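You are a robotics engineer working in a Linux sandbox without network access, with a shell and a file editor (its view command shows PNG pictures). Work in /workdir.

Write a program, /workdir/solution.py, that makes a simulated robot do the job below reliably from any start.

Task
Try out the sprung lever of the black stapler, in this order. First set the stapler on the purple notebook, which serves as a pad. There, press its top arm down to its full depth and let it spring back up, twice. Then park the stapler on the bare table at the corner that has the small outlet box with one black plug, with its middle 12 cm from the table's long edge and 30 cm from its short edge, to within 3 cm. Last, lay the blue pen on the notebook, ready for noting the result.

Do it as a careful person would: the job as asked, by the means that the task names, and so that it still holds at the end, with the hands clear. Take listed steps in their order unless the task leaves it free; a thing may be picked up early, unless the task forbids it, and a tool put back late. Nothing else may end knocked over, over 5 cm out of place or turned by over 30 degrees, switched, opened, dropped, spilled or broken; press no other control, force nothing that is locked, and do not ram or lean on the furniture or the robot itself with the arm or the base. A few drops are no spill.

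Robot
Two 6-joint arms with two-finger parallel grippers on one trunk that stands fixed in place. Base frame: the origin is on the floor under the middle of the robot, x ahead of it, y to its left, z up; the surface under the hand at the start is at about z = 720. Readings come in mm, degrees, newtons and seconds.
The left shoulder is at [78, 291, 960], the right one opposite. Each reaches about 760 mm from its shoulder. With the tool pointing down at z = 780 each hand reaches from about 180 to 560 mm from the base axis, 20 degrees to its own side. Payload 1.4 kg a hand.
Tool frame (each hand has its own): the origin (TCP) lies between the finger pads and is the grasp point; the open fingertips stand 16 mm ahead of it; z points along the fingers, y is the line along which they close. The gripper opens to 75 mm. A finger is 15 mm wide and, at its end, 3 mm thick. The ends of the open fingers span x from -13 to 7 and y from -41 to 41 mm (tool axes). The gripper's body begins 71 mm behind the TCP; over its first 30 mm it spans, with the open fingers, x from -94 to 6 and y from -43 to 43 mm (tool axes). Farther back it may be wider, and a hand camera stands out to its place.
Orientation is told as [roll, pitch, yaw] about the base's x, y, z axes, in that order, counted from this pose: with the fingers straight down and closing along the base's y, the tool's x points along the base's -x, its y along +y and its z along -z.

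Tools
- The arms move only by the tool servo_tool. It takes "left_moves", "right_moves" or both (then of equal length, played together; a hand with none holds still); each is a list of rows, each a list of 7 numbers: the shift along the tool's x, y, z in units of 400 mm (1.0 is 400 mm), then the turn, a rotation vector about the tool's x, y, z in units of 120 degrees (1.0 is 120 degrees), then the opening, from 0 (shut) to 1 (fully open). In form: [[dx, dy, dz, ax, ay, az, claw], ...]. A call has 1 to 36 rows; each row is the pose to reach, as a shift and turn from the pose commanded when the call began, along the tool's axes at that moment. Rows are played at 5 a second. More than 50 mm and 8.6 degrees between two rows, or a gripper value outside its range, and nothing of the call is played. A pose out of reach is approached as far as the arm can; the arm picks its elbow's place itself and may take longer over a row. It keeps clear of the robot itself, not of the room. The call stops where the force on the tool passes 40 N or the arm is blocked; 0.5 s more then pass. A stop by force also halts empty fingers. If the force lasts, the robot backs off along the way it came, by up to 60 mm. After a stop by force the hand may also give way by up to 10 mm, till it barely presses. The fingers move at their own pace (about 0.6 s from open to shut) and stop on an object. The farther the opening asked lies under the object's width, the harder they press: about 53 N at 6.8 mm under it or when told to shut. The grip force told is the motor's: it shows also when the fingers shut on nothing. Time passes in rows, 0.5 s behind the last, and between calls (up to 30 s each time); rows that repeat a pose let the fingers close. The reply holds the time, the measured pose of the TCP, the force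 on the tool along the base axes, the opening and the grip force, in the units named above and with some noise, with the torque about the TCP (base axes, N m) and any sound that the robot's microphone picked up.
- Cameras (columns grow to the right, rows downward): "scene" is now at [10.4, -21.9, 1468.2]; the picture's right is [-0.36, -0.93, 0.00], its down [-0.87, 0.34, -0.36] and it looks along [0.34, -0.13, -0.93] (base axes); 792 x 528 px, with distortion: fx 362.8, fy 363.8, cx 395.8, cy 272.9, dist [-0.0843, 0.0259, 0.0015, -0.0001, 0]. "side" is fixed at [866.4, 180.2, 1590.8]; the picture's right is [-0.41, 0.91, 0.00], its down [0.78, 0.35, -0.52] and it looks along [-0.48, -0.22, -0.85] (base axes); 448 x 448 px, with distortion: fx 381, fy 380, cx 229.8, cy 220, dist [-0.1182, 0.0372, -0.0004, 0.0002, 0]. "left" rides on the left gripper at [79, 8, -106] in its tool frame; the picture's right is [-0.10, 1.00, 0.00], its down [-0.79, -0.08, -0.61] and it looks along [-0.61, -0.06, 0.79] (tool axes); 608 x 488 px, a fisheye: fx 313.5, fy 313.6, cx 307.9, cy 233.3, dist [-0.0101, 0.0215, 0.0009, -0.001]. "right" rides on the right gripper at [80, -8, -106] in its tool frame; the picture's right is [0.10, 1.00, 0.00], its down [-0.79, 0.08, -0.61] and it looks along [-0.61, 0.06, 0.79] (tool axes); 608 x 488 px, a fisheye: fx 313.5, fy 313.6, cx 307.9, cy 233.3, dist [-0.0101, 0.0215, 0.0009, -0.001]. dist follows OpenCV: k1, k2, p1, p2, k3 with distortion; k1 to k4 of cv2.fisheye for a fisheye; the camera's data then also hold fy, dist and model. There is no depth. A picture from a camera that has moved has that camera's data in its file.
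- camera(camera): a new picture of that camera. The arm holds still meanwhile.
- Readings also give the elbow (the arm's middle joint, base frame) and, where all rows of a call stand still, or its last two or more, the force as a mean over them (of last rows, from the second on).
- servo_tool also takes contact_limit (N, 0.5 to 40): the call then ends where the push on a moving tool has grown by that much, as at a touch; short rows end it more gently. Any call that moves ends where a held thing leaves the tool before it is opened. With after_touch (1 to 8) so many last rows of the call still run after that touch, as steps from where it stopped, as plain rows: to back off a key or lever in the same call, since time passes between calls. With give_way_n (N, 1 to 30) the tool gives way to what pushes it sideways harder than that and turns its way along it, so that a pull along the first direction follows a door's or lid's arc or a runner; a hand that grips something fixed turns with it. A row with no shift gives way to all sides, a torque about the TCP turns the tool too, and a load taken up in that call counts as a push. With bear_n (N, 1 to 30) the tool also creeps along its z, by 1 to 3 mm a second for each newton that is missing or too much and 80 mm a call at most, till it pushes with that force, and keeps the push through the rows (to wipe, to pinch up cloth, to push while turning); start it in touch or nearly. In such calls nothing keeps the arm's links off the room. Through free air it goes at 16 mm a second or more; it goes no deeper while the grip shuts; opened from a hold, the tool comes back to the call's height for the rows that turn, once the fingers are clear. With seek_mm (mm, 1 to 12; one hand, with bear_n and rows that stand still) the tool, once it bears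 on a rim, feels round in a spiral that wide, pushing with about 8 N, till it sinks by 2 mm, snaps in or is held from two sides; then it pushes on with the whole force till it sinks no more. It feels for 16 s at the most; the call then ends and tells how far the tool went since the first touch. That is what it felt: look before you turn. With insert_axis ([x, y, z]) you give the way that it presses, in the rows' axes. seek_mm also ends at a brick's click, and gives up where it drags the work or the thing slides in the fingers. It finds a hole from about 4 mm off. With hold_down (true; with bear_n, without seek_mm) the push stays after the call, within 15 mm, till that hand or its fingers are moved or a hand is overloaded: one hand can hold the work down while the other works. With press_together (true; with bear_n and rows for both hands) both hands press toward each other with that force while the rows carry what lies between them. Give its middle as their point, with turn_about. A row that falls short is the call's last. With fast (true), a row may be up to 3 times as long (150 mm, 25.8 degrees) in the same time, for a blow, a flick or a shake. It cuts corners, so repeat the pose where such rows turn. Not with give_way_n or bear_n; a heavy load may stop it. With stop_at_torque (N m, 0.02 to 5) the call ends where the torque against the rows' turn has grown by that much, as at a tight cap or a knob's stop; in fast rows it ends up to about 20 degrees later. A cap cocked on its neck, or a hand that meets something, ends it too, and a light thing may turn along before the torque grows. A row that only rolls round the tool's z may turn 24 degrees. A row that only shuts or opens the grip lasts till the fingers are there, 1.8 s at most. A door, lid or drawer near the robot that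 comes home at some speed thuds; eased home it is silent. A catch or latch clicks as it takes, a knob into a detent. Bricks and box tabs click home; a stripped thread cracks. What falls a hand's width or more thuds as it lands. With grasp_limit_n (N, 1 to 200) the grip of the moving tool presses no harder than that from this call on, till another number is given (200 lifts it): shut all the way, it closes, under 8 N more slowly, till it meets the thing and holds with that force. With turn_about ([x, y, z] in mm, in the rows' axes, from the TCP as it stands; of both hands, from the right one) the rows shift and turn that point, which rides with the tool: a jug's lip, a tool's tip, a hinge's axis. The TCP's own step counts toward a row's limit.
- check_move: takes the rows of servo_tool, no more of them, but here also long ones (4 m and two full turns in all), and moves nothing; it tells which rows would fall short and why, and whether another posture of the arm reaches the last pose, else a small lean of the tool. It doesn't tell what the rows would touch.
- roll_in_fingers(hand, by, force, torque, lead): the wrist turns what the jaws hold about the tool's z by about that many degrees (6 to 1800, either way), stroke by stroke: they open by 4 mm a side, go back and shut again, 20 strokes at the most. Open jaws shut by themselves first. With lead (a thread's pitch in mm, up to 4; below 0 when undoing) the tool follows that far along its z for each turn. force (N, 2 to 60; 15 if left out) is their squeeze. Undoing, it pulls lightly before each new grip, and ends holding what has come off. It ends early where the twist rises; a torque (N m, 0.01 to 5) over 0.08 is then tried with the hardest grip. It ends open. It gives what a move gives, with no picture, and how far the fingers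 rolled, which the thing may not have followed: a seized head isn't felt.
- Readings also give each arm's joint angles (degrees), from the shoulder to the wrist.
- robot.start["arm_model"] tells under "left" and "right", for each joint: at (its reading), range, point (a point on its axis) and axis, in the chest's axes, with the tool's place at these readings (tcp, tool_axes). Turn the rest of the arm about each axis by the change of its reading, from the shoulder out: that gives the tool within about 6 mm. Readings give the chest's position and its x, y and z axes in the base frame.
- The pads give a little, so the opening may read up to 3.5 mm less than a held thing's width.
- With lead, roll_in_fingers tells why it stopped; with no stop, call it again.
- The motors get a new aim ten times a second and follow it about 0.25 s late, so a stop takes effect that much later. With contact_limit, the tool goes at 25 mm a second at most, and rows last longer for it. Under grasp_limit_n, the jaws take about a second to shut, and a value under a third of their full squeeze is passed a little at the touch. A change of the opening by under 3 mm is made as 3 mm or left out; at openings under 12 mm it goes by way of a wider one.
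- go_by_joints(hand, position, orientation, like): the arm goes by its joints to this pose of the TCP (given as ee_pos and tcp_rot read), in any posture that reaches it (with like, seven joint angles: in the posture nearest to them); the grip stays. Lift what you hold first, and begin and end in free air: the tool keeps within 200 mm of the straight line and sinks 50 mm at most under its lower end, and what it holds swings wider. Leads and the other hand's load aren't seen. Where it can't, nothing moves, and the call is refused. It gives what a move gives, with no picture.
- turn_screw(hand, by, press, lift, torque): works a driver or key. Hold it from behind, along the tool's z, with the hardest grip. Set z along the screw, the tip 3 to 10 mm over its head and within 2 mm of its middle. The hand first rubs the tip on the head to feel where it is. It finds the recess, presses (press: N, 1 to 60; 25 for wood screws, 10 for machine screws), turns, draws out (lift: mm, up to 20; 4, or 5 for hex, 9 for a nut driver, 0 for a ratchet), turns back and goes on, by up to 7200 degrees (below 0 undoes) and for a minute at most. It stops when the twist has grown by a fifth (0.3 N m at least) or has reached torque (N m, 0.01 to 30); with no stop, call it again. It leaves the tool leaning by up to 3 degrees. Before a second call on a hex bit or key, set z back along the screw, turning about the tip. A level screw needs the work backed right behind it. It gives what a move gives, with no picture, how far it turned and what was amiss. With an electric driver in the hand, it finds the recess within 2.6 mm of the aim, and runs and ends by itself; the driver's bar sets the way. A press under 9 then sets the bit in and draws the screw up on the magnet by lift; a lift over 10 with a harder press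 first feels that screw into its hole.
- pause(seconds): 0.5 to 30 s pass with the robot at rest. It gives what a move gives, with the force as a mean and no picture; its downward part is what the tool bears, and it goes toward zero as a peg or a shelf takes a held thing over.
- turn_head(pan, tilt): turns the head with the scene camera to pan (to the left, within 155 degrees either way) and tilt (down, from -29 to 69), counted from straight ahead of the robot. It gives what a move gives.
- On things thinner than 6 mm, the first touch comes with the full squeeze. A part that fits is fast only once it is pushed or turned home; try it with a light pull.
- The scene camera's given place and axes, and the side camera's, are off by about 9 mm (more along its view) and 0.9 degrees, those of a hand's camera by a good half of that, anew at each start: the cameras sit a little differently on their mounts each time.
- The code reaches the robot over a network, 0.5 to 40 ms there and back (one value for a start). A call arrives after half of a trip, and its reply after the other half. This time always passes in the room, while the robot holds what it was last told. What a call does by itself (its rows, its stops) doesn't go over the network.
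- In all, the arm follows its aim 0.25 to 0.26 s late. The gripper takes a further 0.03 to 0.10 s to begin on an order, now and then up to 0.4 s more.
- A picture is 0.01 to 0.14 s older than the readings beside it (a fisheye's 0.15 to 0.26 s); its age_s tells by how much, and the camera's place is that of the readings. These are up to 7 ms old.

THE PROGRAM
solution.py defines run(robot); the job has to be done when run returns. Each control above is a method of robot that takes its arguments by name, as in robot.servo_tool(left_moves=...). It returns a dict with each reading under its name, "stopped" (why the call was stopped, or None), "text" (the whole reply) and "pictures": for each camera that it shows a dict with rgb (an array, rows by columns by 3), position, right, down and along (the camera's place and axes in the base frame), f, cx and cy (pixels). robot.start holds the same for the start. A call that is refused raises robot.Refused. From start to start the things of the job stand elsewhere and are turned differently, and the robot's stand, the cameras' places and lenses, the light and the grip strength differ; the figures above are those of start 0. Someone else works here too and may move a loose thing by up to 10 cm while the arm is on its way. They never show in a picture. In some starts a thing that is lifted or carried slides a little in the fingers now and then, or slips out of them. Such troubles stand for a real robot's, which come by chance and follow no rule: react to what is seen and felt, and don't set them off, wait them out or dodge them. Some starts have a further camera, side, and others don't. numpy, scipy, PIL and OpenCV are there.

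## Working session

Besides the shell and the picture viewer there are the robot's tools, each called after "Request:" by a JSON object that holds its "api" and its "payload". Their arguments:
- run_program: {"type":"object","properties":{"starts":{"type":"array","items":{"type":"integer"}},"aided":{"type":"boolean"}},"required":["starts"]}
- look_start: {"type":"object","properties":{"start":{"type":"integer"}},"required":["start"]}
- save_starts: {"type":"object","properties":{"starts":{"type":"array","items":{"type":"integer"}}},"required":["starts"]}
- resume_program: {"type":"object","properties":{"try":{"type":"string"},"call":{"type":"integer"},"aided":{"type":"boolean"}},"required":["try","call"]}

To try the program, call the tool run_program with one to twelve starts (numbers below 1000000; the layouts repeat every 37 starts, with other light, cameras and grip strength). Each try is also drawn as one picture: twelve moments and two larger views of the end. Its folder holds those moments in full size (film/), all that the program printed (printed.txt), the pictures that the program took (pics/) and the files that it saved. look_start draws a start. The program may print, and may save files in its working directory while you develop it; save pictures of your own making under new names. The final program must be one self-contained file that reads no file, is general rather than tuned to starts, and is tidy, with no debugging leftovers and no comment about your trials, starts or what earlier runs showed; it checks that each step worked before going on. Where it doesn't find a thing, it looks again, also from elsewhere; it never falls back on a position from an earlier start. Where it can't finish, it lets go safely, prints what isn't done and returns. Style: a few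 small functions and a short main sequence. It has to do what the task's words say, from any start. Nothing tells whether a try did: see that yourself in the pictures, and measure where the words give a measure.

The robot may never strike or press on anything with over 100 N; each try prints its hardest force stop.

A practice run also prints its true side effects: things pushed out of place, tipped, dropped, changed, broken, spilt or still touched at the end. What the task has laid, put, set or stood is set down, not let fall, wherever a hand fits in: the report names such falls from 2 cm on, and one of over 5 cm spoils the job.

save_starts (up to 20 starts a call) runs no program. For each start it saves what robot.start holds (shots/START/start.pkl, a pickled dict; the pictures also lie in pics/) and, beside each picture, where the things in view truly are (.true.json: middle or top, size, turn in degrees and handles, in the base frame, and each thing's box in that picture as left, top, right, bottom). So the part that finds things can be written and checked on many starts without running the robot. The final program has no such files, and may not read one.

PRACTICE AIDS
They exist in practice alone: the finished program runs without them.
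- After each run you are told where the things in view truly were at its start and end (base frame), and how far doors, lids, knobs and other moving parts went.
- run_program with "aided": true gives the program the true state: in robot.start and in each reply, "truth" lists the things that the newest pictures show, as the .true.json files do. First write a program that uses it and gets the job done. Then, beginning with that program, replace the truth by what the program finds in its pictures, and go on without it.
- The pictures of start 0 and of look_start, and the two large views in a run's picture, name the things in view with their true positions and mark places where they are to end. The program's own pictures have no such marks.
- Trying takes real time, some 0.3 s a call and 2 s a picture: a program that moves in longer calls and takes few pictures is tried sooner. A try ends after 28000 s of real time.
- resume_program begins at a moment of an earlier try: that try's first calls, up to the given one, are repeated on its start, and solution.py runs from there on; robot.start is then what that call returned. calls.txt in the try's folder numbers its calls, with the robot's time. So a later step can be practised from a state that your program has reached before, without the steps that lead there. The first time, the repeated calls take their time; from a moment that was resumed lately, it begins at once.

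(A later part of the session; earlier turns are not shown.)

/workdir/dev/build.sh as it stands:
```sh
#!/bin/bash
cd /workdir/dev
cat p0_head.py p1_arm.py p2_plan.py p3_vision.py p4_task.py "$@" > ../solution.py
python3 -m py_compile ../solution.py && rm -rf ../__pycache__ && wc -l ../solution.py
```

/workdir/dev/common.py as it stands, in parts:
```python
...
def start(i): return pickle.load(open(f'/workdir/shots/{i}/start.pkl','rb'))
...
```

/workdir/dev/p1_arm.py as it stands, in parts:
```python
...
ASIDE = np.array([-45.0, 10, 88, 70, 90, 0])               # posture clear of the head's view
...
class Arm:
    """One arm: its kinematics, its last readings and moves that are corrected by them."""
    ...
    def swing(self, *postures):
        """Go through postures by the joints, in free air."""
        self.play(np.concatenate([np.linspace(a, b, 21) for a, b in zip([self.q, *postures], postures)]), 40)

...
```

```bash
cd /workdir/dev; cat p2_plan.py p4_task.py
```

```text
# ---------------------------------------------------------------- planning

GRIP_HEIGHT = {"stapler": 36, "pen": 17}     # of the TCP over what the thing lies on
ROBOT_PLATE = (Place(np.array([37.0, 0, 790]), 0.0), (274, 850, 150))
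TABLE_TOP = (Place(np.array([0.0, 0, TABLE - 100]), 0.0), (4000, 4000, 100))


class Grip(NamedTuple):
    """How a hand meets a thing: its turn from the thing's heading, its lean, and where along it."""
    turn: float
    pitch: float
    roll: float
    along: float

    def squared(self):
        """The grip once the shutting fingers have turned the thing into line."""
        return self._replace(turn=180 * np.round(self.turn / 180), roll=0.0)


class Plan(NamedTuple):
    arm: Arm
    grip: Grip
    end: Place
    lift: float


def opening_for(name, grip):
    return 62 + 0 * grip.turn if name == "stapler" else 38 + 0.45 * np.abs(wrap(grip.turn, 180))


def hand_pose(place, grip, height):
    """TCP place and tool axes for a grip (or for arrays of grips or of places)."""
    p = place.at + np.asarray(grip.along)[..., None] * heading(place.yaw) + height * UP
    R = attitude(place.yaw + grip.turn, grip.pitch, grip.roll)
    return np.broadcast_to(p, R.shape[:-1]), R


def lookout(p, R):
    """The pose from which the hand's camera sees the whole of a thing that is to be gripped at p."""
    back = np.cross(UP, R[..., 1])
    return p + 70 * UP + 55 * back / np.linalg.norm(back, axis=-1, keepdims=True), R


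def hand_balls(opening):
    """Balls (x, y, z, radius in tool axes) that cover the camera, wrist, body and fingers."""
    balls = [(80, 0, -110, 19), (40, 0, -110, 10), (-44, 0, -130, 35), (-44, 0, -175, 40), (-44, 0, -240, 45)]
    for s in (-1, 1):
        y = opening / 2
        balls += [(-5, 32 * s, -85, 15), (-82, 32 * s, -85, 15), (-6, (y + 16) * s, -52, 13),
                  (-55, (y + 12) * s, -55, 14), (-8, (y + 7) * s, -22, 9), (-3, (y + 2) * s, 6, 5)]
    return np.array(balls, float)


def clearance(points, radii, boxes):
    """Least distance from each row of balls to the boxes."""
    gaps = [np.full(points.shape[:-2], 500.0)]
    for place, size in boxes:
        outside = np.abs(in_frame(place, points) - [0, 0, size[2] / 2]) - np.array(size) / 2
        gaps.append((np.linalg.norm(np.maximum(outside, 0), axis=-1) - radii).min(-1))
    return np.min(gaps, 0)


def strain(arm, p, R, boxes, opening):
    """Cost of poses: high near a joint's end or an obstacle, infinite beyond."""
    q, ok = arm.inverse(p, R)
    slack = np.minimum(q - arm.limits[:, 0], arm.limits[:, 1] - q)
    balls = hand_balls(opening)
    points = p[:, None] + balls[:, :3] @ np.swapaxes(R, 1, 2)
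    room = clearance(points, balls[:, 3], [ROBOT_PLATE, *boxes])
    above = clearance(points[:, :5], balls[:5, 3], [TABLE_TOP])
    cost = 6 * np.exp(-slack / 12).sum(1) + 8 * np.exp(-room / 10) + 4 * np.exp(-above / 12)
    return np.where(ok & (slack.min(1) > 3) & (room > 0) & (above > 0), cost, np.inf)


def approach_cost(arm, name, place, grips, boxes):
    """Cost of looking at a thing and coming down on it; higher for attitudes that have failed before."""
    p, R = hand_pose(place, grips, GRIP_HEIGHT[name])
    cost = strain(arm, p, R, boxes, np.median(opening_for(name, grips)))
    fit = np.isfinite(cost)
    if fit.any():
        cost[fit] += strain(arm, *lookout(p[fit], R[fit]), boxes, FULL_OPENING) / 2
    return cost + sum(2.5 * np.exp(-np.linalg.norm(turn_between(R, failed), axis=1) / 0.25) for failed in arm.failed)


def grip_choices(name):
    """Grips worth trying on a thing, and how much worse each is than the ideal one."""
    if name == "stapler":
        skews, rolls, alongs = (0, -10, 10, -20, 20), (0, -8, 8), (-30, -18, -5, 8)
    else:
        skews, rolls, alongs = np.arange(-60, 61, 12), (0, -7, 7, -14, 14), (-36, -18, 0, 18, 36)
    side, skew, pitch, roll, along = np.array(
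        list(product((0, 180), skews, (3, 10, 18, 25, 31, 36, 41, 46), rolls, alongs)), float).T
    cost = (skew / 22) ** 2 + (roll / 7) ** 2 + ((pitch - 22) / 16) ** 2 + (along / 24) ** 2
    if name == "stapler":
        cost += np.abs(skew) / 4 + np.abs(roll) / 2 + side / 360
    return Grip(side + skew, pitch, roll, along), cost


def route(start, end, lift):
    """Places of a thing on its way, `lift` over the table; it turns mostly in mid-way."""
    share = np.linspace(0, 1, int(apart(start.at, end.at) / 30 + abs(wrap(end.yaw - start.yaw)) / 20) + 3)
    at = start.at + share[:, None] * (end.at - start.at)
    at[:, 2] = TABLE + lift
    return Place(at, start.yaw + share ** 2 * (3 - 2 * share) * wrap(end.yaw - start.yaw))


def carrying_poses(name, start, end, grip, lift):
    """The thing's places and the hand's poses along the route, the hand levelling out as it goes."""
    square = grip.squared()
    pivot = start.at + grip.along * heading(start.yaw)
    yaw = start.yaw + grip.turn - square.turn
    way = route(Place(pivot - grip.along * heading(yaw), yaw), end, lift)
    return way, hand_pose(way, square._replace(roll=np.linspace(grip.roll, 0, len(way.yaw))), GRIP_HEIGHT[name])


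def least_lift(arm, name, start, end, grip, boxes):
    """The lowest height at which the thing and the hand pass everything, or None."""
    for lift in (32, 50, 80, 110):
        way, poses = carrying_poses(name, start, end, grip, lift)
        if clearance(outline(name, way), 0, boxes).min() > 16:
            if np.isfinite(strain(arm, *poses, boxes, SIZE[name][1])).all():
                return lift
    return None


def plan_transfer(arms, name, start, spots, spot_cost, boxes):
    """The easiest hand, grip and spot with which to take a thing from `start` to one of `spots`, or None."""
    grips, grip_cost = grip_choices(name)
    options = []
    for arm in arms if len(spot_cost) else []:
        cost, tried = grip_cost + approach_cost(arm, name, start, grips, boxes), set()
        for i in np.argsort(cost)[:min(300, np.isfinite(cost).sum())]:
            grip = Grip(*(field[i] for field in grips))
            if grip.squared() not in tried:
                tried.add(grip.squared())
                poses = hand_pose(spots, grip.squared(), GRIP_HEIGHT[name])
                total = cost[i] + spot_cost + np.abs(wrap(spots.yaw - start.yaw)) / 90 + strain(arm, *poses, boxes, 50)
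                options += [(total[k], arm, grip, k) for k in np.argsort(total)[:3] if np.isfinite(total[k])]
    for _, arm, grip, k in sorted(options, key=lambda option: option[0])[:60]:
        end = Place(spots.at[k], spots.yaw[k])
        lift = least_lift(arm, name, start, end, grip, boxes)
        if lift:
            return Plan(arm, grip, end, lift)
    return None


def spots_round(middle, offsets):
    """Places at every heading, at `middle` and at these distances from it; and those distances."""
    shifts = np.array([d * heading(a) for d in offsets for a in np.arange(0, 360, 45 if d else 360)])
    yaws = np.arange(-180.0, 180, 12)
    shifts = np.repeat(shifts, len(yaws), 0)
    return Place(middle + shifts, np.resize(yaws, len(shifts))), np.linalg.norm(shifts, axis=1)


def best_spots(name, spots, cost, corner):
    """The cheapest of the spots, counting against them how near they come to the table's edges."""
    cost = cost + 3 * np.exp(-corner.distances(outline(name, spots)).min((1, 2)) / 15)
    best = [k for k in np.argsort(cost)[:180] if np.isfinite(cost[k])]
    return Place(spots.at[best], spots.yaw[best]), cost[best]


def spots_on_notebook(name, notebook, corner):
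    spots, off = spots_round(notebook.at + SIZE["notebook"][2] * UP, (0, 20))
    margin = margin_on(notebook, outline(name, spots)).min(1)
    return best_spots(name, spots, np.where(margin > -8, off / 20 + 3 * np.exp(-margin / 12), np.inf), corner)


def spots_on_table(name, middle, offsets, corner, boxes):
    spots, off = spots_round(middle, offsets)
    room = clearance(outline(name, spots), 0, boxes)
    askew = np.abs(heading(spots.yaw) @ corner.inward)
    cost = 2.5 * off / max(offsets) + askew + 6 * np.exp(-room / 25)
    return best_spots(name, spots, np.where(room > 8, cost, np.inf), corner)


# ---------------------------------------------------------------- the job

PRESS_AHEAD, PRESS_TRAVEL, PRESS_FORCE = 38, 15, 17
PRESSES = 2


def home_in(eyes, arm, name, place, grip):
    """Bring the open hand close over the thing until its camera agrees. Returns the thing's place."""
    for _ in range(4):
        arm.move(*hand_pose(place, grip, SIZE[name][2] + 32))
        place, before = eyes.next_look(arm, name, place), place
        if abs(in_frame(before, place.at)[1]) < 5 and abs(place.yaw - before.yaw) < 3:
            return place
    raise Moved(f"the {name} does not stay in place")


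def pick_up(eyes, arm, name, place, grip):
    """Grip the thing. Returns its place as the hand found it."""
    arm.reach(*lookout(*hand_pose(place, grip, GRIP_HEIGHT[name])))
    seen = eyes.first_look(arm, name, place)
    place = home_in(eyes, arm, name, Place(seen.at, place.yaw + wrap(seen.yaw - place.yaw, 180)), grip)
    arm.opening = float(opening_for(name, grip))
    arm.move(*hand_pose(place, grip, SIZE[name][2] + 30))
    p, R = hand_pose(place, grip, GRIP_HEIGHT[name])
    if name == "pen":
        arm.sink(p - 14 * UP, R, force=5, give=7)
    elif arm.sink(p, R, force=7, give=14, step=7):
        raise Trouble("the fingers came down on something")
    eyes.next_look(arm, name, place, least_contrast=0.2)
    arm.fingers(0)
    if abs(arm.gap - SIZE[name][1] + 2) > 4:
        arm.let_go()
        raise Trouble(f"the fingers did not close on the {name}")
    arm.holding = True
    return place


def carry(arm, p, R):
    """Lift the held thing and take it through the poses, a short leg at a time."""
    arm.move(np.r_[arm.p[:2], p[0, 2]], arm.R, within=5, pace=10)
    for k in range(2, len(p) - 1, 2):
        arm.glide(p[k], R[k])
    arm.move(p[-1], R[-1], within=4)


def put_down(arm, name, p, R):
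    """Lower the thing till it rests, without leaning on it, and let go."""
    arm.move(p + 14 * UP, R, pace=10)
    if name == "stapler":
        arm.sink(p - UP, R, force=3.5, give=8, step=2)
    else:
        arm.sink(p - 10 * UP, R, force=3.5, give=5, step=2)
    arm.let_go()


def transfer(eyes, name, scene, plan):
    """Take a thing to the planned spot; back to where it was if the way is barred."""
    arm, grip, end, lift = plan
    try:
        start = pick_up(eyes, arm, name, scene.place(name), grip)
    except Trouble as trouble:
        if not isinstance(trouble, Moved):
            arm.failed.append(hand_pose(scene.place(name), grip, 0)[1])
        raise
    taken_at, taken_R = arm.p, arm.R
    extra = (arm.p[2] - start.at[2] - GRIP_HEIGHT[name]) * UP
    end = Place(end.at + (start.at - scene.place(name).at), end.yaw)
    p, R = carrying_poses(name, start, end, grip, lift)[1]
    try:
        carry(arm, p + extra, R)
        if end.at[2] > TABLE:
            end = Place(end.at + eyes.notebook_shift(), end.yaw)
        target, R_end = hand_pose(end, grip.squared(), GRIP_HEIGHT[name])
        arm.move(np.r_[target[:2], arm.p[2]], R_end, within=4)
    except Trouble:
        arm.failed.append(taken_R)
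        if arm.holding:
            gone = np.argmin(apart(p, arm.p))
            carry(arm, (p + extra)[gone::-1], R[gone::-1])
            put_down(arm, name, taken_at, taken_R)
        raise
    put_down(arm, name, target + extra, R_end)


def move_thing(eyes, name, scene, spots):
    """Take a thing to one of the spots, or else to a stop on the table from which they can be reached."""
    start, boxes = scene.place(name), scene.boxes_but(name)
    plan = plan_transfer(eyes.arms, name, start, *spots, boxes)
    if not plan:
        stops, cost = spots_on_table(name, scene.corner.parking(), (0, 50, 100), scene.corner, boxes)
        for k in np.argsort(cost + 10 * (apart(stops.at, start.at) < 30))[:60:6]:
            if plan_transfer(eyes.arms, name, Place(stops.at[k], stops.yaw[k]), *spots, boxes):
                plan = plan_transfer(eyes.arms, name, start, Place(stops.at[[k]], stops.yaw[[k]]), np.zeros(1), boxes)
                if plan:
                    break
    if not plan:
        raise Trouble(f"no way found to move the {name}")
    transfer(eyes, name, scene, plan)


def set_on_notebook(eyes, name, scene):
    move_thing(eyes, name, scene, spots_on_notebook(name, scene.place("notebook"), scene.corner))


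def park(eyes, scene):
    """Take the stapler to its parking spot; a pen that lies there is moved out of the way first."""
    corner = scene.corner
    spots = spots_on_table("stapler", corner.parking(), (0, 7), corner, scene.boxes_but("stapler"))
    if len(spots[1]):
        return move_thing(eyes, "stapler", scene, spots)
    aside = corner.parking() - 170 * corner.along
    move_thing(eyes, "pen", scene, spots_on_table("pen", aside, (0, 20), corner, scene.boxes_but("pen")))


def plan_press(arms, stapler):
    """The hand and the attitude that get at the top of the stapler most easily."""
    turns, pitches = np.array(list(product((0, 180, -25, 25, 155, 205), (3, 10, 18, 25, 32, 40))), float).T
    grips = Grip(turns, pitches, 0 * turns, 0 * turns)
    awkward = ((pitches - 18) / 12) ** 2 + np.abs(wrap(turns, 180)) / 10 + np.abs(wrap(turns)) / 180
    pressing = hand_pose(stapler, grips._replace(along=PRESS_AHEAD), SIZE["stapler"][2])
    costs = np.array([awkward + approach_cost(arm, "stapler", stapler, grips, []) / 2
                      + strain(arm, *pressing, [], 0) for arm in arms])
    hand, k = np.unravel_index(costs.argmin(), costs.shape)
    if not np.isfinite(costs[hand, k]):
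        raise Trouble("the stapler's arm is out of reach")
    return arms[hand], Grip(*(field[k] for field in grips))


def press_once(arm, stapler, grip):
    """Press the stapler's arm with shut fingertips till it stands firm, then lift off it."""
    p, R = hand_pose(stapler, grip._replace(along=PRESS_AHEAD), SIZE["stapler"][2])
    tip = min((R @ [x, 0, 16] for x in (7, -8)), key=lambda corner: corner[2])
    top = p - tip
    stop = top - PRESS_TRAVEL * UP
    arm.opening = 0
    arm.move(top + 14 * UP, R, within=2)
    firm = arm.sink(stop - 16 * UP, R, force=PRESS_FORCE, give=70, step=3)
    short = arm.p[2] - stop[2]
    arm.move(top + 18 * UP, R, within=5, pace=8)
    if not firm or short > 12:
        raise Trouble("the press did not end at the stapler's stop")


def try_lever(eyes, scene, tally):
    """Do the presses that are still due, and see the stapler stand open again after each."""
    expected = scene.place("stapler")
    arm, grip = plan_press(eyes.arms, expected)
    arm.reach(*lookout(*hand_pose(expected, grip, GRIP_HEIGHT["stapler"])))
    stapler = eyes.first_look(arm, "stapler", expected)
    grip = grip._replace(turn=grip.turn + 180 * np.round((expected.yaw - stapler.yaw) / 180))
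    stapler = home_in(eyes, arm, "stapler", stapler, grip)
    while tally["presses"] < PRESSES:
        press_once(arm, stapler, grip)
        tally["presses"] += 1
        arm.opening = FULL_OPENING
        stapler = home_in(eyes, arm, "stapler", stapler, grip)


STEPS = ("set the stapler on the notebook", "press the stapler twice", "park the stapler", "lay the pen on the notebook")


def due_step(scene, tally):
    """The first step that the scene does not show as done, or None."""
    if tally["presses"] < PRESSES:
        return STEPS[1] if scene.on_notebook("stapler") else STEPS[0]
    if scene.parking_error() > (15 if tally[STEPS[2]] < 3 and not tally[STEPS[3]] else 24):
        return STEPS[2]
    return None if scene.on_notebook("pen") else STEPS[3]


def run(robot):
    arms = [Arm(robot, "left"), Arm(robot, "right")]
    eyes, tally, step = Eyes(robot, arms), Counter(), STEPS[0]
    actions = dict(zip(STEPS, (lambda: set_on_notebook(eyes, "stapler", scene), lambda: try_lever(eyes, scene, tally),
                               lambda: park(eyes, scene), lambda: set_on_notebook(eyes, "pen", scene))))
    while tally[step] < 8:
        try:
            scene = eyes.survey()
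            step = due_step(scene, tally)
            if step is None:
                return print("Done.")
            actions[step]()
        except (Trouble, robot.Refused) as trouble:
            print(f"Trouble with the step '{step}': {trouble}")
        tally[step] += 1
    for arm in arms:
        arm.withdraw()
    print("Not done:", "; ".join(STEPS[STEPS.index(step):]))
```

```bash
cd /workdir/dev; cat p3_vision.py; cat debug.py; cat lg.py
```

```text
# ---------------------------------------------------------------- seeing

CELL = 3.0
GRID = np.stack(np.meshgrid(np.arange(0, 1050, CELL), np.arange(-810, 870, CELL), TABLE, indexing="ij"), -1)[:, :, 0]
TABLE_THICKNESS = 20
LEAST_CONTRAST = {"notebook": 0.4, "stapler": 0.48, "pen": 0.38}


def loft(*stations):
    """Points of a convex part with rounded upper edges, from (x, half width, bottom, top, radius)."""
    return np.array([(x, side * (w - inset * r), z) for x, w, low, high, r in stations for side in (-1, 1)
                     for inset, z in ((0, low), (0, high - r), (0.3, high - 0.3 * r), (1, high))], float)


def rod(start, end, radius):
    return np.array([(x, *(radius * heading(a)[:2] + [0, 5])) for x in (start, end) for a in range(0, 360, 30)])


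SHAPES = {
    "stapler": {"black": [loft((-75, 11, 0, 4, 2), (-66, 19, 0, 4, 2), (66, 19, 0, 4, 2), (75, 11, 0, 4, 2)),
                          loft((-68, 13, 0, 34, 2), (-42, 13, 0, 34, 2)),
                          loft((-69, 15.5, 31, 42, 9), (-58, 18, 28, 42, 9), (-20, 18, 30, 49, 7),
                               (25, 18, 35, 54, 7), (63, 16, 44, 56, 10), (69, 7, 40, 48, 5))]},
    "notebook": {"purple": [loft((-105, 77, 10, 13, 0), (105, 77, 10, 13, 0))]},
    "pen": {"blue": [rod(-62, 22, 4.5)], "black": [rod(25, 56, 4.5)]},
}


def parts_of(name):
    return sum(SHAPES[name].values(), [])


def hand_parts(arm):
    """The fingers and the body of a gripper, as convex parts."""
    finger = np.array([(7, 0, 16), (-8, 0, 16), (7, 4, 16), (-8, 4, 16),
                       (7, 0, -60), (-70, 0, -60), (7, 28, -50), (-70, 28, -50)], float) + [0, arm.gap / 2, 0]
    body = np.array(list(product((-94, 6), (-45, 45), (-65, -101))), float)
    return [arm.p + part @ arm.R.T for part in (finger, finger * [1, -1, 1], body)]


def silhouette(parts, shape):
    mask = np.zeros(shape, np.uint8)
    for pixels in parts:
        cv2.fillConvexPoly(mask, cv2.convexHull((16 * pixels).astype(np.int32)), 1, shift=4)
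    return mask


def grown(mask, by):
    return cv2.dilate(mask, cv2.getStructuringElement(cv2.MORPH_ELLIPSE, (2 * by + 1,) * 2))


def colour_matches(rgb):
    """How well each pixel matches each colour of the job, from -1 to 1, whatever the light."""
    rgb = cv2.GaussianBlur(rgb.astype(np.float32), (0, 0), 0.7) + 8
    tint, light = np.log(rgb[..., ::2] / rgb[..., 1:2]), rgb.max(-1)
    grey = (np.abs(tint).max(-1) < 0.2) & (light > 25) & (light < 0.7 * np.median(light))
    red, blue = np.moveaxis(tint - (np.median(tint[grey], 0) if grey.any() else 0), -1, 0)
    wood, chroma = np.minimum(red - 0.22, 0.05 - blue) / 0.06, np.hypot(red, blue)
    light /= np.median(light[wood > 1] if (wood > 1).any() else light)
    black = np.maximum((0.7 - light - chroma) / 0.15, -chroma / 0.17)
    purple = np.maximum(np.minimum(blue - 0.17, red + 0.05) / 0.12, np.minimum(black, 0))
    match = dict(wood=wood, black=black, purple=purple, blue=(blue - 2.5 * red - 0.15) / 0.25,
                 white=np.minimum(light - 0.85, 0.2 - chroma) / 0.1)
    return {colour: np.clip(m, -1, 1).astype(np.float32) for colour, m in match.items()}


class View:
    """A picture: where points fall in it, and which colours they have."""

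    def __init__(self, picture):
        self.picture, self.match, self.tcp = picture, colour_matches(picture["rgb"]), None

    def pixels(self, points):
        c = self.picture
        x, y, z = np.moveaxis((points - c["position"]) @ np.array([c["right"], c["down"], c["along"]]).T, -1, 0)
        k = c["dist"]
        if c["model"] == "fisheye":
            r = np.hypot(x, y) + 1e-9
            angle = np.arctan2(r, z)
            scale = angle * np.polyval([*k[::-1], 1], angle ** 2) / r
            u, v = x * scale, y * scale
        else:
            x, y = x / np.maximum(z, 1), y / np.maximum(z, 1)
            r2 = np.minimum(x * x + y * y, 3)
            scale = np.polyval([k[4], k[1], k[0], 1], r2)
            u = x * scale + 2 * k[2] * x * y + k[3] * (r2 + 2 * x * x)
            v = y * scale + 2 * k[3] * x * y + k[2] * (r2 + 2 * y * y)
        return np.clip(np.stack([c["cx"] + c["f"] * u, c["cy"] + c["fy"] * v], -1), -2000, 3000)

    def ignore(self, parts, margin):
        """Take no evidence from where these convex parts are."""
        hidden = grown(silhouette([self.pixels(part) for part in parts], self.match["wood"].shape), margin)
        for match in self.match.values():
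            match[hidden > 0] = 0

    def sample(self, colour, pixels):
        return cv2.remap(self.match[colour], pixels.astype(np.float32), None, cv2.INTER_LINEAR)

    def from_above(self, colour, height=0):
        """A colour's match over the cells of GRID, as if all stood this high over the table."""
        return self.sample(colour, self.pixels(GRID + height * UP))


def maximise(score, spread, rounds=18, count=100):
    """Search round zero for the arguments with the best score, by drawing ever closer samples."""
    random = np.random.default_rng(0)
    mean, cov = np.zeros(len(spread)), np.diag(np.square(spread))
    for k in range(rounds):
        trials = random.multivariate_normal(mean, cov, count if k else 6 * count)
        steps = trials[np.argsort(-score(trials))[:count // 8]] - mean
        mean, cov = mean + steps.mean(0), 0.35 * cov + 0.65 * np.cov(steps.T) + 0.3 * np.outer(*[steps.mean(0)] * 2)
    return mean


class Match(NamedTuple):
    """A fitted place; `score` ranks fits to the same patch, `contrast` (up to 1) tells how clear it is."""
    place: Place
    score: float
    contrast: float


def fit(view, name, guess, spread):
    """The place near `guess` at which the thing's shape covers its colours best.

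    A hand's camera may be tipped about the TCP, and be a little higher or lower, than it is read.
    """
    corners = view.pixels(placed(guess, np.concatenate(parts_of(name))))
    size = np.ptp(corners, axis=0).max() + 1
    step, origin = size / 130, corners.min(0) - 0.7 * size
    window = origin + step * np.stack(np.meshgrid(*map(np.arange, np.ptp(corners, axis=0) / step + 182)), -1)
    maps = [view.sample(colour, window) for colour in SHAPES[name]]
    spread = np.array([spread, spread, min(spread / 3, 6), *([] if view.tcp is None else [3, 3, 5])])

    def masks(trials):
        places = Place(guess.at + np.c_[trials[:, :2], 0 * trials[:, 0]], guess.yaw + trials[:, 2])

        def pixels(part):
            points = placed(places, part)
            if view.tcp is not None:
                tip = Rotation.from_euler("xy", trials[:, 3:5], degrees=True).as_matrix()
                points = view.tcp + (points - view.tcp + trials[:, 5, None, None] * UP) @ tip
            return (view.pixels(points) - origin) / step

        drawn = [zip(*map(pixels, parts)) for parts in SHAPES[name].values()]
        return ([silhouette(parts, window.shape[:2]) for parts in trial] for trial in zip(*drawn))

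    def covered(layers):
        return sum(cv2.countNonZero(mask) * cv2.mean(match, mask)[0] for mask, match in zip(layers, maps))

    def score(trials):
        return np.fromiter(map(covered, masks(trials)), float) - 0.004 * area * np.square(trials / spread).sum(1)

    area = np.sum(next(masks(0 * spread[None]))) + 1
    best = maximise(score, spread)
    layers = next(masks(best[None]))
    rims = [grown(mask, 9) - grown(mask, 3) for mask in layers]
    contrast = covered(layers) / (np.sum(layers) + 1) - covered(rims) / (np.sum(rims) + 1)
    fit.last = best
    return Match(Place(guess.at + [*best[:2], 0], guess.yaw + best[2]), score(best[None])[0] * step ** 2, contrast / 2)


def fit_either_way(view, name, guess, spread):
    """As fit, for a thing that may also point the other way."""
    first = fit(view, name, guess, spread)
    if name == "notebook":
        return first
    return max(first, fit(view, name, Place(guess.at, guess.yaw + 180), spread), key=lambda match: match.score)


def likely_places(view, name, corner, count=3):
    """Places on the table, near the robot, where the thing's main colour forms a patch of about its shape."""
    colour, parts = next(iter(SHAPES[name].items()))
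    points, yaws = np.concatenate(parts), np.arange(0, 180, 10.0)
    above, responses = view.from_above(colour, points[:, 2].mean()), []
    for yaw in yaws:
        from_top = placed(Place(-points.mean(0)[0] * heading(yaw), yaw), points)
        shape = silhouette([from_top[:, 1::-1] / CELL + 60], (121, 121))
        blur = 2 + int(points[:, 2].max() / 2 / CELL)
        rim = grown(shape, blur + 4) - grown(shape, blur)
        responses.append(cv2.filter2D(above, -1, shape / shape.sum() - rim / rim.sum()))
    region = (corner.distances(GRID).min(-1) > -25) & (apart(GRID, 0) < 950)
    best, turn = np.where(region, np.max(responses, 0), -2), np.argmax(responses, 0)
    for _ in range(count):
        cell = np.unravel_index(best.argmax(), best.shape)
        yield Place(GRID[cell], yaws[turn[cell]])
        best[apart(GRID, GRID[cell]) < 70] = -2


def locate(view, name, corner, notebook):
    """Where a thing lies, on the table or on the notebook, or None."""
    matches = []
    for guess in likely_places(view, name, corner, 1 if name == "notebook" else 3):
        if notebook and margin_on(notebook, guess.at) > 0:
            guess = Place(guess.at + SIZE["notebook"][2] * UP, guess.yaw)
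        matches.append(fit_either_way(view, name, guess, 18))
    best = max(matches, key=lambda match: match.contrast)
    locate.last[name] = [round(m.contrast, 2) for m in matches]
    return best.place if best.contrast > LEAST_CONTRAST[name] else None
locate.last = {}


def table_edges(view):
    """For each half degree of inward direction, the length and offset of the wood's outer edge."""
    wood = cv2.morphologyEx((view.from_above("wood") > 0).astype(np.uint8), cv2.MORPH_OPEN, np.ones((3, 3), np.uint8))
    outlines = cv2.findContours(wood, cv2.RETR_EXTERNAL, cv2.CHAIN_APPROX_NONE)[0]
    column, row = max(outlines, key=len, default=np.zeros((1, 1, 2), int))[:, 0].T
    hidden = np.pad(view.from_above("black") >= 0, 1, constant_values=True)
    free = cv2.blur(hidden.astype(np.float32), (9, 9), borderType=cv2.BORDER_REPLICATE)[row + 1, column + 1] < 0.15
    edges = []
    for inward in heading(np.arange(0, 360, 0.5)):
        depth = GRID[row, column] @ inward
        offsets = depth.min() + np.arange(0, 45, 1.5)
        near = (np.abs(depth[:, None] - offsets) < 3.5) & free[:, None]
        on_line = near[:, np.argmax(near.sum(0) - (depth[:, None] < offsets - 6).sum(0))]
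        edges.append((CELL * on_line.sum(), depth[on_line].mean() - CELL / 2) if on_line.any() else (0, 0))
    return np.array(edges).T


def has_outlet_box(view, corner):
    """Whether a light box with a black plug on it stands by the corner's short edge."""
    plug = grown(np.pad(np.ones((1, 1), np.uint8), 20), 5)
    around = grown(plug, 9) - grown(plug, 4)
    response = np.minimum(cv2.filter2D(view.from_above("black", 55), -1, plug / plug.sum()),
                          cv2.filter2D(view.from_above("white", 55).clip(0), -1, 2 * around / around.sum()))
    near_corner = (np.abs(corner.distances(GRID) - [100, 250]) < [100, 250]).all(-1)
    has_outlet_box.last = response[near_corner].max(initial=0)
    return response[near_corner].max(initial=0) > 0.4


def find_corner(view):
    """The table's corner with the outlet box, or None. The long edge is the one that the robot stands at."""
    length, offset = table_edges(view)
    pair = (np.argmax(length * np.roll(length, -180)) + np.array([0, 180])) % len(length)
    pair = pair[np.argsort(offset[pair])]
    directions, eye = heading(pair / 2), view.picture["position"]
    side_face = np.maximum(0, offset[pair] - directions @ eye) * TABLE_THICKNESS / (eye[2] - TABLE)
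    corner = Corner((offset[pair] + side_face) @ directions + TABLE * UP, *directions)
    find_corner.last = length[pair]
    return corner if length[pair].min() > 60 and has_outlet_box(view, corner) else None


class Scene(NamedTuple):
    """The table's corner and the places of the things that were found."""
    corner: Corner
    places: dict

    def place(self, name):
        if name not in self.places:
            raise Trouble(f"the {name} was not found")
        return self.places[name]

    def boxes_but(self, name):
        return [(place, SIZE[other]) for other, place in self.places.items() if other != name]

    def on_notebook(self, name):
        place, notebook = self.place(name), self.place("notebook")
        return margin_on(notebook, place.at) > 35 and margin_on(notebook, outline(name, place)).min() > -15

    def parking_error(self):
        return apart(self.place("stapler").at, self.corner.parking())


class Eyes:
    """The cameras. What the head sees is corrected by where the hands have found things."""

    def __init__(self, robot, arms):
        self.robot, self.arms, self.head = robot, arms, None
        self.sightings, self.doubted, self.seen, self.corner = [], None, {}, None

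    def view(self, camera):
        return View(self.robot.camera(camera=camera)["pictures"][camera])

    def head_view(self, pan=0, tilt=58):
        if self.head != (pan, tilt):
            self.robot.turn_head(pan=pan, tilt=tilt)
            self.head = pan, tilt
        return self.view("scene")

    def hand_view(self, arm):
        view = self.view(arm.name)
        view.tcp = arm.p
        view.ignore(hand_parts(arm), 10)
        return view

    def all_views(self):
        """The usual view first, then others for as long as they are asked for."""
        yield self.head_view()
        for pan, tilt in ((30, 52), (-30, 58), (0, 69), (65, 52)):
            yield self.head_view(pan, tilt)
        if "side" in self.robot.start["pictures"]:
            yield self.view("side")
        for bearing, arm in product((5, 40), self.arms):
            arm.swing(np.r_[bearing, ASIDE[1:]])
            view = self.hand_view(arm)
            arm.withdraw()
            yield view

    def corrected(self, at):
        """A place that the head saw, as the hands would find it."""
        if not self.sightings:
            return at
        by_head, by_hand = np.moveaxis(np.array(self.sightings), 1, 0)
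        return at + np.average(by_hand - by_head, 0, weights=1 / (apart(by_head, at) ** 2 + 60 ** 2)) * [1, 1, 0]

    def survey(self):
        """Clear the view and find the corner and the things, looking from elsewhere for what is missing."""
        for arm in self.arms:
            arm.withdraw()
        before, self.seen, self.corner = self.seen, {}, None
        for view in self.all_views():
            self.corner = self.corner or find_corner(view)
            for name in SIZE if self.corner else []:
                place = self.seen.get(name) or locate(view, name, self.corner, self.seen.get("notebook"))
                if place:
                    self.seen[name] = place
                if place and name == "stapler":
                    view.ignore([placed(place, part) for part in parts_of(name)], 1)
            if len(self.seen) == len(SIZE):
                break
        if not self.corner:
            raise Trouble("the table's corner with the outlet box was not found")
        name, self.doubted = self.doubted, None
        if name and (name not in self.seen or apart(self.seen[name].at, before[name].at) > 10):
            self.sightings.pop()
        shift = self.corrected(self.corner.parking()) - self.corner.parking()
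        return Scene(self.corner._replace(at=self.corner.at + shift),
                     {name: Place(self.corrected(at), yaw) for name, (at, yaw) in self.seen.items()})

    def first_look(self, arm, name, expected):
        """Find the thing with a hand's camera. A wide miss waits for the next survey to tell its cause."""
        match = fit_either_way(self.hand_view(arm), name, expected, 25)
        if match.contrast < 0.45 or abs(wrap(match.place.yaw - expected.yaw, 180)) > 14:
            raise Moved(f"the hand does not see the {name} where it was")
        by_head = self.seen[name].at
        self.sightings = [s for s in self.sightings if apart(s[0], by_head) > 60] + [(by_head, match.place.at)]
        if apart(match.place.at, expected.at) > 28:
            self.doubted = name
            raise Moved(f"the {name} is not where it was expected")
        return match.place

    def next_look(self, arm, name, expected, least_contrast=0.4):
        match = fit(self.hand_view(arm), name, expected, 10)
        if match.contrast < least_contrast or apart(match.place.at, expected.at) > 30:
            raise Moved(f"the {name} has moved")
        return match.place

    def notebook_shift(self):
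        """How far the notebook has been moved since the survey, as far as the head can see past the arm."""
        view, before = self.head_view(), self.seen["notebook"]
        stayed = fit(view, "notebook", before, 3)
        moved = fit(view, "notebook", next(likely_places(view, "notebook", self.corner)), 25)
        if moved.contrast > 0.3 and moved.score > 1.15 * stayed.score:
            return (moved.place.at - before.at) * [1, 1, 0]
        return np.zeros(3)




# ---- development logging (not part of the final program)
import pickle, sys, time
np.set_printoptions(precision=1,suppress=True,linewidth=160)
LOG=open('log.txt','w'); NPIC=[0]; KNOWN={}; STATE={}
def log(*a): print(*a,file=LOG,flush=True)
def note(r):
    t=r.get('truth')
    for x in ((t['things'] if isinstance(t,dict) else t) or []) if t else []: KNOWN[x['name']]=x
def fmt(p): return 'None' if p is None else f"({p.at[0]:.0f},{p.at[1]:.0f},{p.at[2]:.0f} y{wrap(p.yaw):.0f})"
def _view(s,camera):
    r=s.robot.camera(camera=camera); note(r); who=[sys._getframe(k).f_code.co_name for k in (2,3)]
    arm={a.name:a for a in s.arms}.get(camera)
    d=dict(kind=who[0],who=who,cam=r['pictures'][camera],camera=camera,known={k:v for k,v in KNOWN.items() if k in ('stapler','stapler arm','pen','notebook')})
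    if arm: d.update(p=arm.p,R=arm.R,gap=arm.gap,arm=arm.name,holding=arm.holding,**{k:(tuple(v) if k=='expected' else v) for k,v in sys._getframe(2).f_locals.items() if k in('name','expected')})
    pickle.dump(d,open(f'v{NPIC[0]:03d}.pkl','wb'))
    log('PIC',NPIC[0],camera,*who,*[(KNOWN[n]['centre'],KNOWN[n]['yaw'],KNOWN[n]['tilt']) for n in ('stapler','notebook','pen') if n in KNOWN]); NPIC[0]+=1
    return View(r['pictures'][camera])
Eyes.view=_view
def wrapf(owner,name,after):
    get=(lambda:globals()[name]) if owner is None else (lambda:getattr(owner,name)); f=get()
    def g(*a,**k):
        try: r=f(*a,**k)
        except Trouble as t:
            if not getattr(t,'logged',0): t.logged=1; log('!!',name,t)
            raise
        after(r,*a); return r
    g.__dict__=f.__dict__
    if owner is None: globals()[name]=g
    else: setattr(owner,name,g)
wrapf(None,'fit',lambda r,v,n,g,s: v.tcp is not None and log(f'# fit {n} {fmt(g)}->{fmt(r.place)} s{r.score:.0f} c{r.contrast:.2f}',fit.last[3:]))
wrapf(Eyes,'survey',lambda r,e: log('# survey',*[f'{n}{fmt(p)}{locate.last[n]}' for n,p in r.places.items()],'park',r.corner.parking()[:2],'raw',e.corner.parking()[:2],find_corner.last,f'o{has_outlet_box.last:.1f}',f"perr {r.parking_error():.0f}" if 'stapler' in r.places else ''))
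wrapf(Eyes,'notebook_shift',lambda r,e: log('# nbshift',r))
for n in ('first_look','next_look'): wrapf(Eyes,n,lambda *a:0)
for n in ('pick_up','press_once','move_thing','try_lever'): wrapf(None,n,lambda *a:0)
wrapf(None,'plan_transfer',lambda r,*a: log('# plan',a[1],r and (r.arm.name,[int(x) for x in r.grip],fmt(r.end),r.lift)))
wrapf(None,'plan_press',lambda r,*a: log('# press',r[0].name,[int(x) for x in r[1]]))
wrapf(None,'due_step',lambda r,s,t: log('## STEP',r,'presses',t['presses']))
_send=Arm.send
def send(s,rows):
    who=[]; f=sys._getframe(1)
    while f and len(who)<4:
        if f.f_code.co_name not in('play','glide','g','send'): who.append(f.f_code.co_name)
        f=f.f_back
    try: _send(s,rows)
    except Trouble as t: t.logged=1; log('!! send',t); raise
    finally: log(' ',s.name[0],'send/'+'/'.join(who),len(rows),s.p,'Fz',s.push,'gap',s.gap)
Arm.send=send
import sys,re,glob
run=sorted(glob.glob(f'/workdir/runs/*{sys.argv[1]}'))[-1]
L=open(f'{run}/log.txt').read().split('\n'); full=len(sys.argv)>2
a,b=(int(sys.argv[2]),int(sys.argv[3])) if full else (-1,999); n=-1; out=[]; last=None
for l in L:
    if l.startswith('PIC'): n=int(l.split()[1])
    if not a<=n<b or not l: continue
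    m=re.match(r'\s+(\w) send/(\S+) (\d+) \[(.*)\] Fz (\S+) gap (\S+)',l)
    if m:
        if not full: continue
        w=m[2].split('/')[0]; w='wd' if 'withdraw' in m[2] else w; p=[round(float(v)) for v in m[4].split()]
        t=f"({p[0]},{p[1]},{p[2]} F{float(m[5]):.0f}"+(f" g{m[6]})" if last is None or abs(float(m[6])-last[1])>.4 else ')')
        if last and last[0]==w and out[-1][0]==' ': out[-1]+=t
        else: out.append(f' {m[1]} {w} '+t)
        last=(w,float(m[6]))
    elif l.startswith('PIC') and not full: continue
    else: out.append((f'[{n}]' if l.startswith(('!!','## ')) else '')+re.sub(r'\.0\b','',l).replace(', ',',').replace('np.float64','').replace('np.float32',''))
print(run); print('\n'.join(out))
```

```bash
cd /workdir; ls runs; sed -n 50,80p runs/012_start23/calls.txt | cut -c1-200; cat runs/012_start23/printed.txt | head -20; cat dev/x_slide.py; grep -n "" runs/012_start23/log.txt | sed -n 60,110p | cut -c1-170
```

```text
002_start1
004_start0
005_start0
006_start1
007_start2
007_start3
008_start17
009_start0
010_start10
010_start11
010_start23
010_start4
010_start6
010_start9
011_start0
012_start0
012_start23
013_start23
50 71.8 s servo_tool
51 73.1 s servo_tool
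52 74.7 s servo_tool
53 76.2 s servo_tool
54 77.7 s servo_tool
55 79.2 s servo_tool
56 80.8 s servo_tool
57 81.9 s servo_tool
58 83.0 s servo_tool
59 84.2 s servo_tool
60 85.3 s servo_tool
61 86.4 s servo_tool
62 88.2 s servo_tool
63 92.0 s servo_tool
64 94.4 s servo_tool
65 95.6 s servo_tool
66 95.6 s camera
67 97.2 s turn_head
68 97.2 s camera
69 102.7 s turn_head
70 102.7 s camera
71 104.7 s turn_head
72 104.7 s camera
73 107.0 s turn_head
74 107.0 s camera
75 107.7 s camera
76 113.4 s servo_tool
77 114.4 s servo_tool
78 115.1 s servo_tool
79 115.8 s servo_tool
80 116.6 s servo_tool
Trouble with the step 'set the stapler on the notebook': the right hand did not get where it was sent
Trouble with the step 'set the stapler on the notebook': the right arm was stopped: stopped in row 14 (right hand): the force on the tool passed its limit at 40 N (the readings are from after the stop); the commanded pose is now the measured one
Trouble with the step 'set the stapler on the notebook': the left hand did not get where it was sent
Trouble with the step 'set the stapler on the notebook': the left hand did not get where it was sent
Trouble with the step 'set the stapler on the notebook': the left hand did not get where it was sent
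Trouble with the step 'set the stapler on the notebook': the notebook was not found
Trouble with the step 'set the stapler on the notebook': the notebook was not found
Not done: set the stapler on the notebook; press the stapler twice; park the stapler; lay the pen on the notebook

def run(robot):
    robot.start.setdefault("arm_model", None)
    arm = Arm(robot, "right"); eyes = Eyes(robot, [arm]); arm.opening = 62
    def snap(tag):
        eyes.view("right"); s = KNOWN["stapler"]
        R = arm.R; c = np.array(s["centre"], float)
        log("#", tag, arm.p, "gap", arm.gap, "centre-tcp (along,across,up)", in_frame(Place(arm.p, s["yaw"] + 180), c), "yaw", s["yaw"], "tilt", s["tilt"], s["foot_top_z"], KNOWN["stapler arm"]["now"])
    snap("open"); arm.fingers(0); arm.holding = True; snap("shut")
    p0, R = arm.p.copy(), arm.R
    arm.move(p0 + 35 * UP, R, within=5, pace=10); snap("lift")
    try:
        for k in (1, 2, 3, 2, 1, 0, 1, 2, 3, 2, 1, 0, 1, 2, 3, 2, 1, 0):
            arm.glide(p0 + 35 * UP + k * np.array([-42, -22, 0]), R); snap(f"leg{k}")
    except Trouble as t:
        log("# trouble", t); snap("after")
60:  r send/carry/transfer/move_thing/set_on_notebook 5 [479.  -66.1 785.2] Fz -0.8 gap 35.2
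61:  r send/carry/transfer/move_thing/set_on_notebook 5 [520.6 -43.1 784.6] Fz -2.6 gap 35.2
62:  r send/move/carry/transfer/move_thing 5 [555.8 -21.7 785.9] Fz -2.2 gap 35.2
63:  r send/move/put_down/transfer/move_thing 5 [556.3 -20.  773.8] Fz 2.0 gap 35.2
64:  r send/move/put_down/transfer/move_thing 3 [556.3 -19.5 773.5] Fz 4.7 gap 35.2
65:  r send/move/put_down/transfer/move_thing 3 [556.2 -19.4 773.2] Fz 7.4 gap 35.2
66:  r send/move/put_down/transfer/move_thing 3 [555.9 -19.2 772.8] Fz 6.7 gap 35.2
67:  r send/move/put_down/transfer/move_thing 3 [556.5 -19.1 772.1] Fz 7.9 gap 35.2
68:  r send/sink/put_down/transfer/move_thing 3 [557.1 -18.5 771.2] Fz 10.7 gap 35.2
69:  r send/fingers/let_go/put_down/transfer 5 [559.6 -13.4 749.3] Fz 1.3 gap 59.2
70:!! move_thing the right hand did not get where it was sent
71:!! send the right arm was stopped: stopped in row 14 (right hand): the force on the tool passed its limit at 40 N (the readings are from after the stop); the commanded
72:  r send/withdraw/survey/run/<module> 14 [513.4 -38.4 836.8] Fz -3.3 gap 59.2
73:  r send/withdraw/survey/run/<module> 9 [492.7 -48.5 786.7] Fz -3.7 gap 59.2
74:  r send/swing/withdraw/survey/run 22 [484.3 -53.7 803.6] Fz -4.4 gap 75.0
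75:PIC 5 scene all_views survey
76:PIC 6 scene all_views survey
77:PIC 7 scene all_views survey
78:PIC 8 scene all_views survey
79:PIC 9 scene all_views survey
80:PIC 10 side survey g
81:# survey stapler(565,-20,720 y40)[np.float64(0.65), np.float64(0.29), np.float64(0.24)] pen(711,248,720 y77)[np.float64(0.38), np.float64(0.07), np.float64(0.1)] noteb
82:## STEP set the stapler on the notebook presses 0
83:# plan stapler ('left', [-20, 46, 0, -30], '(200,-258,733 y-132)', 32)
84:  l send/swing/reach/pick_up/transfer 30 [354.5  10.7 968.9] Fz -2.6 gap 75.0
85:  l send/move/reach/pick_up/transfer 13 [369.2   6.4 954.3] Fz 2.8 gap 74.8
86:  l send/move/reach/pick_up/transfer 12 [369.2   6.3 954.3] Fz 2.9 gap 74.8
87:  l send/move/reach/pick_up/transfer 12 [369.2   6.3 954.2] Fz 2.9 gap 74.8
88:  l send/move/reach/pick_up/transfer 12 [369.3   6.2 954.2] Fz 3.2 gap 74.8
89:  l send/move/reach/pick_up/transfer 12 [369.3   6.2 954.1] Fz 3.2 gap 74.8
90:!! pick_up the left hand did not get where it was sent
91:  l send/swing/withdraw/survey/run 22 [286.1 524.9 985.2] Fz 0.8 gap 75.0
92:  r send/withdraw/survey/run/<module> 7 [468.7 -62.8 810.6] Fz -2.4 gap 75.0
93:  r send/swing/withdraw/survey/run 21 [456.6 -72.4 870.5] Fz -2.4 gap 75.0
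94:PIC 11 scene all_views survey
95:PIC 12 scene all_views survey
96:PIC 13 scene all_views survey
97:PIC 14 scene all_views survey
98:PIC 15 scene all_views survey
99:PIC 16 side survey g
100:# survey stapler(578,-26,720 y32)[np.float64(0.52), np.float64(0.14), np.float64(0.28)] pen(716,225,720 y-103)[np.float64(0.53), np.float64(0.13), np.float64(0.17)] n
101:## STEP set the stapler on the notebook presses 0
102:# plan stapler ('left', [-20, 46, 0, -30], '(200,-258,733 y-132)', 32)
103:  l send/swing/reach/pick_up/transfer 28 [362.   17.2 965.4] Fz -4.5 gap 75.0
104:  l send/move/reach/pick_up/transfer 13 [362.1  16.9 965.6] Fz -1.9 gap 75.0
105:  l send/move/reach/pick_up/transfer 13 [362.1  16.8 965.6] Fz -1.7 gap 75.0
106:  l send/move/reach/pick_up/transfer 13 [362.1  16.8 965.6] Fz -1.7 gap 75.0
107:  l send/move/reach/pick_up/transfer 13 [362.1  16.8 965.6] Fz -2.2 gap 75.0
108:  l send/move/reach/pick_up/transfer 13 [362.2  16.8 965.6] Fz -1.5 gap 75.0
109:!! pick_up the left hand did not get where it was sent
110:  l send/swing/withdraw/survey/run 21 [ 284.5  531.9 1002.5] Fz -2.1 gap 75.0
```

```bash
cd /workdir/dev; cat > x_stuck.py <<'EOF'

def run(robot):
    print(robot.start["text"])
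    import pickle
    arm = Arm(robot, "right")
    print(arm.q, arm.limits)
    f = robot.servo_tool
    def g(**k):
        r = f(**k); print(len(k["right_moves"]), r["text"][:900]); return r
    robot.servo_tool = g
    arm.swing(np.r_[arm.q[0], ASIDE[1:]], ASIDE)
EOF
./build.sh debug.py x_stuck.py
```

```text
1022 ../solution.py
```

Request:
{"api": "resume_program", "payload": {"try": "012_start23", "call": 64}}

```text
start 23: the program ran to its end; ended at 97 s after 1 calls; force stops 1, the hardest at 40 N; side effects: none; picture: runs/014_start23/film.png
truly, at the start (base frame, mm): stapler middle [556.0, -29.0, 736.0], turned -135.0 degrees; notebook middle [293.0, -195.0, 726.0], turned 33.0 degrees; stapler arm middle [556.0, -30.0, 761.0], turned to -0.0 degrees (shut 0.0, open 9.0); table front edge top [131.0, -357.0, 720.0], turned -135.0 degrees; pen middle [703.0, 201.0, 725.0], turned -100.0 degrees; test probe middle [456.0, -257.0, 726.0], turned -135.0 degrees; printed wheel middle [545.0, -194.0, 760.0], turned to 0.0 degrees (shut 0.0, open 360.0); motor test rig middle [595.0, -143.0, 751.0], turned -135.0 degrees; USB cable middle [554.0, -312.0, 735.0]; long link middle [337.0, -436.0, 728.0], turned -127.0 degrees; speed knob middle [630.0, -90.0, 752.0], turned to 0.0 degrees (shut 0.0, open 270.0); red meter lead middle [406.0, -428.0, 726.0]; USB plug middle [637.0, -209.0, 752.0], turned -141.0 degrees; black meter lead middle [658.0, -176.0, 732.0]; meter dial middle [597.0, -379.0, 755.0], turned to 0.0 degrees (shut 0.0, open 270.0)
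truly, at the end (base frame, mm): stapler middle [555.0, -26.0, 736.0], turned -135.0 degrees; notebook middle [293.0, -195.0, 726.0], turned 33.0 degrees; stapler arm middle [554.0, -27.0, 761.0], turned to -0.0 degrees (shut 0.0, open 9.0); table front edge top [131.0, -357.0, 720.0], turned -135.0 degrees; pen middle [703.0, 201.0, 725.0], turned -100.0 degrees; short link middle [211.0, -551.0, 728.0], turned -155.0 degrees; insulated screwdriver middle [185.0, -514.0, 726.0], turned 135.0 degrees; long link middle [337.0, -436.0, 728.0], turned -127.0 degrees; red meter lead middle [406.0, -428.0, 726.0]; space bar middle [465.0, -562.0, 739.0], slid to -0.0 (shut 0.0, open 2.0); enter key middle [373.0, -678.0, 739.0], slid to -0.0 (shut 0.0, open 2.0); laptop middle [458.0, -601.0, 729.0], turned -142.0 degrees; laptop lid middle [550.0, -720.0, 847.0], turned to 112.1 degrees (shut 0.0, open 130.0); circuit board middle [92.0, -643.0, 726.0], turned -130.0 degrees; cross screwdriver middle [142.0, -750.0, 735.0], turned -131.0 degrees; solder dispenser middle [219.0, -806.0, 729.0], turned 145.0 degrees
truly, parts that move: stapler arm turns from 0 (shut) to 9 (open) degrees: -0 at the start, -0 to -0 on the way, -0 at the end; printed wheel turns from 0 (shut) to 360 (open) degrees: 0 at the start, 0 to 0 on the way, 0 at the end; speed knob turns from 0 (shut) to 270 (open) degrees: 0 at the start, 0 to 0 on the way, 0 at the end; meter dial turns from 0 (shut) to 270 (open) degrees: 0 at the start, 0 to 0 on the way, 0 at the end; direction switch turns from -25 (shut) to 25 (open) degrees: -0 at the start, -0 to -0 on the way, -0 at the end; test button slides from 0 (shut) to 2 (open) mm: -0 at the start, -0 to -0 on the way, -0 at the end; space bar slides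 from 0 (shut) to 2 (open) mm: -0 at the start, -0 to -0 on the way, -0 at the end; enter key slides from 0 (shut) to 2 (open) mm: -0 at the start, -0 to -0 on the way, -0 at the end
t: 92.6
left_ee_pos: [288.0, 528.1, 1007.7]
left_tcp_rot: [0.0, -12.8, 44.8]
left_force: [0.0, -0.2, -1.0]
left_moment: [0.01, 0.0, -0.02]
left_finger_gap: 75.0
left_gripper_force: 0.0
left_joint angles: [-45.0, 9.2, 0.0, 87.5, 70.5, 89.9, -0.2]
left_elbow: [104.0, 343.9, 1221.1]
right_ee_pos: [515.8, -35.6, 848.3]
right_tcp_rot: [3.7, -13.9, 43.5]
right_force: [10.1, 5.7, -1.3]
right_moment: [0.02, 0.0, 0.02]
right_finger_gap: 59.4
right_gripper_force: 0.2
right_joint angles: [29.1, 69.5, 0.0, 25.3, 72.7, 83.0, -14.1]
right_elbow: [294.0, -170.0, 1053.0]
right joints allow a turn about the tool's z of: [130.0, -100.0]
chest position: [0.1, 0.1, 960.1]
chest axes: [[1.0, 0.0, 0.0], [0.0, 1.0, 0.0], [0.0, 0.0, 1.0]]
head pan, tilt: [0.0, 58.0]
stops so far: 1, the hardest at 40 N
stopped in row 3 (right hand): the force on the tool passed its limit at 40 N (the readings are from after the stop); the commanded pose is now the measured one
[ 29.1  69.1  26.   72.3  83.  -14.1] [[-148.  173.]
 [ -88.  118.]
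 [  24.  175.]
 [ -88.   88.]
 [   2.  178.]
 [-118.  118.]]
21 t: 97.3
left_ee_pos: [288.0, 528.1, 1007.7]
left_tcp_rot: [-0.1, -12.8, 44.8]
left_force: [-0.2, -0.3, 0.2]
left_mean force: [0.24, 0.15, 0.02]
left_moment: [0.0, -0.03, 0.03]
left_finger_gap: 75.0
left_gripper_force: 0.1
left_joint angles: [-45.0, 9.2, 0.0, 87.5, 70.5, 89.9, -0.2]
left_elbow: [104.0, 343.9, 1221.1]
right_ee_pos: [288.8, -532.4, 1014.9]
right_tcp_rot: [0.2, -13.4, -45.2]
right_force: [1.5, -1.2, 1.2]
right_mean force: [1.15, -1.19, 0.92]
right_moment: [0.0, -0.04, 0.02]
right_finger_gap: 75.0
right_gripper_force: 0.1
right_joint angles: [-45.5, 9.6, 0.0, 85.4, 71.7, 89.7, -0.3]
right_elbow: [105.2, -345.9, 1219.9]
right joints allow a turn about the tool's z of: [120.0, -120.0]
chest position: [0.1, 0.1, 960.1]
chest axes: [[1.0, 0.0, 0.0], [0.0, 1.0, 0.0], [0.0, 0.0, 1.0]]
head pan, tilt: [0.0, 58.0]
stops so far: 1, the hardest at 40 N
```

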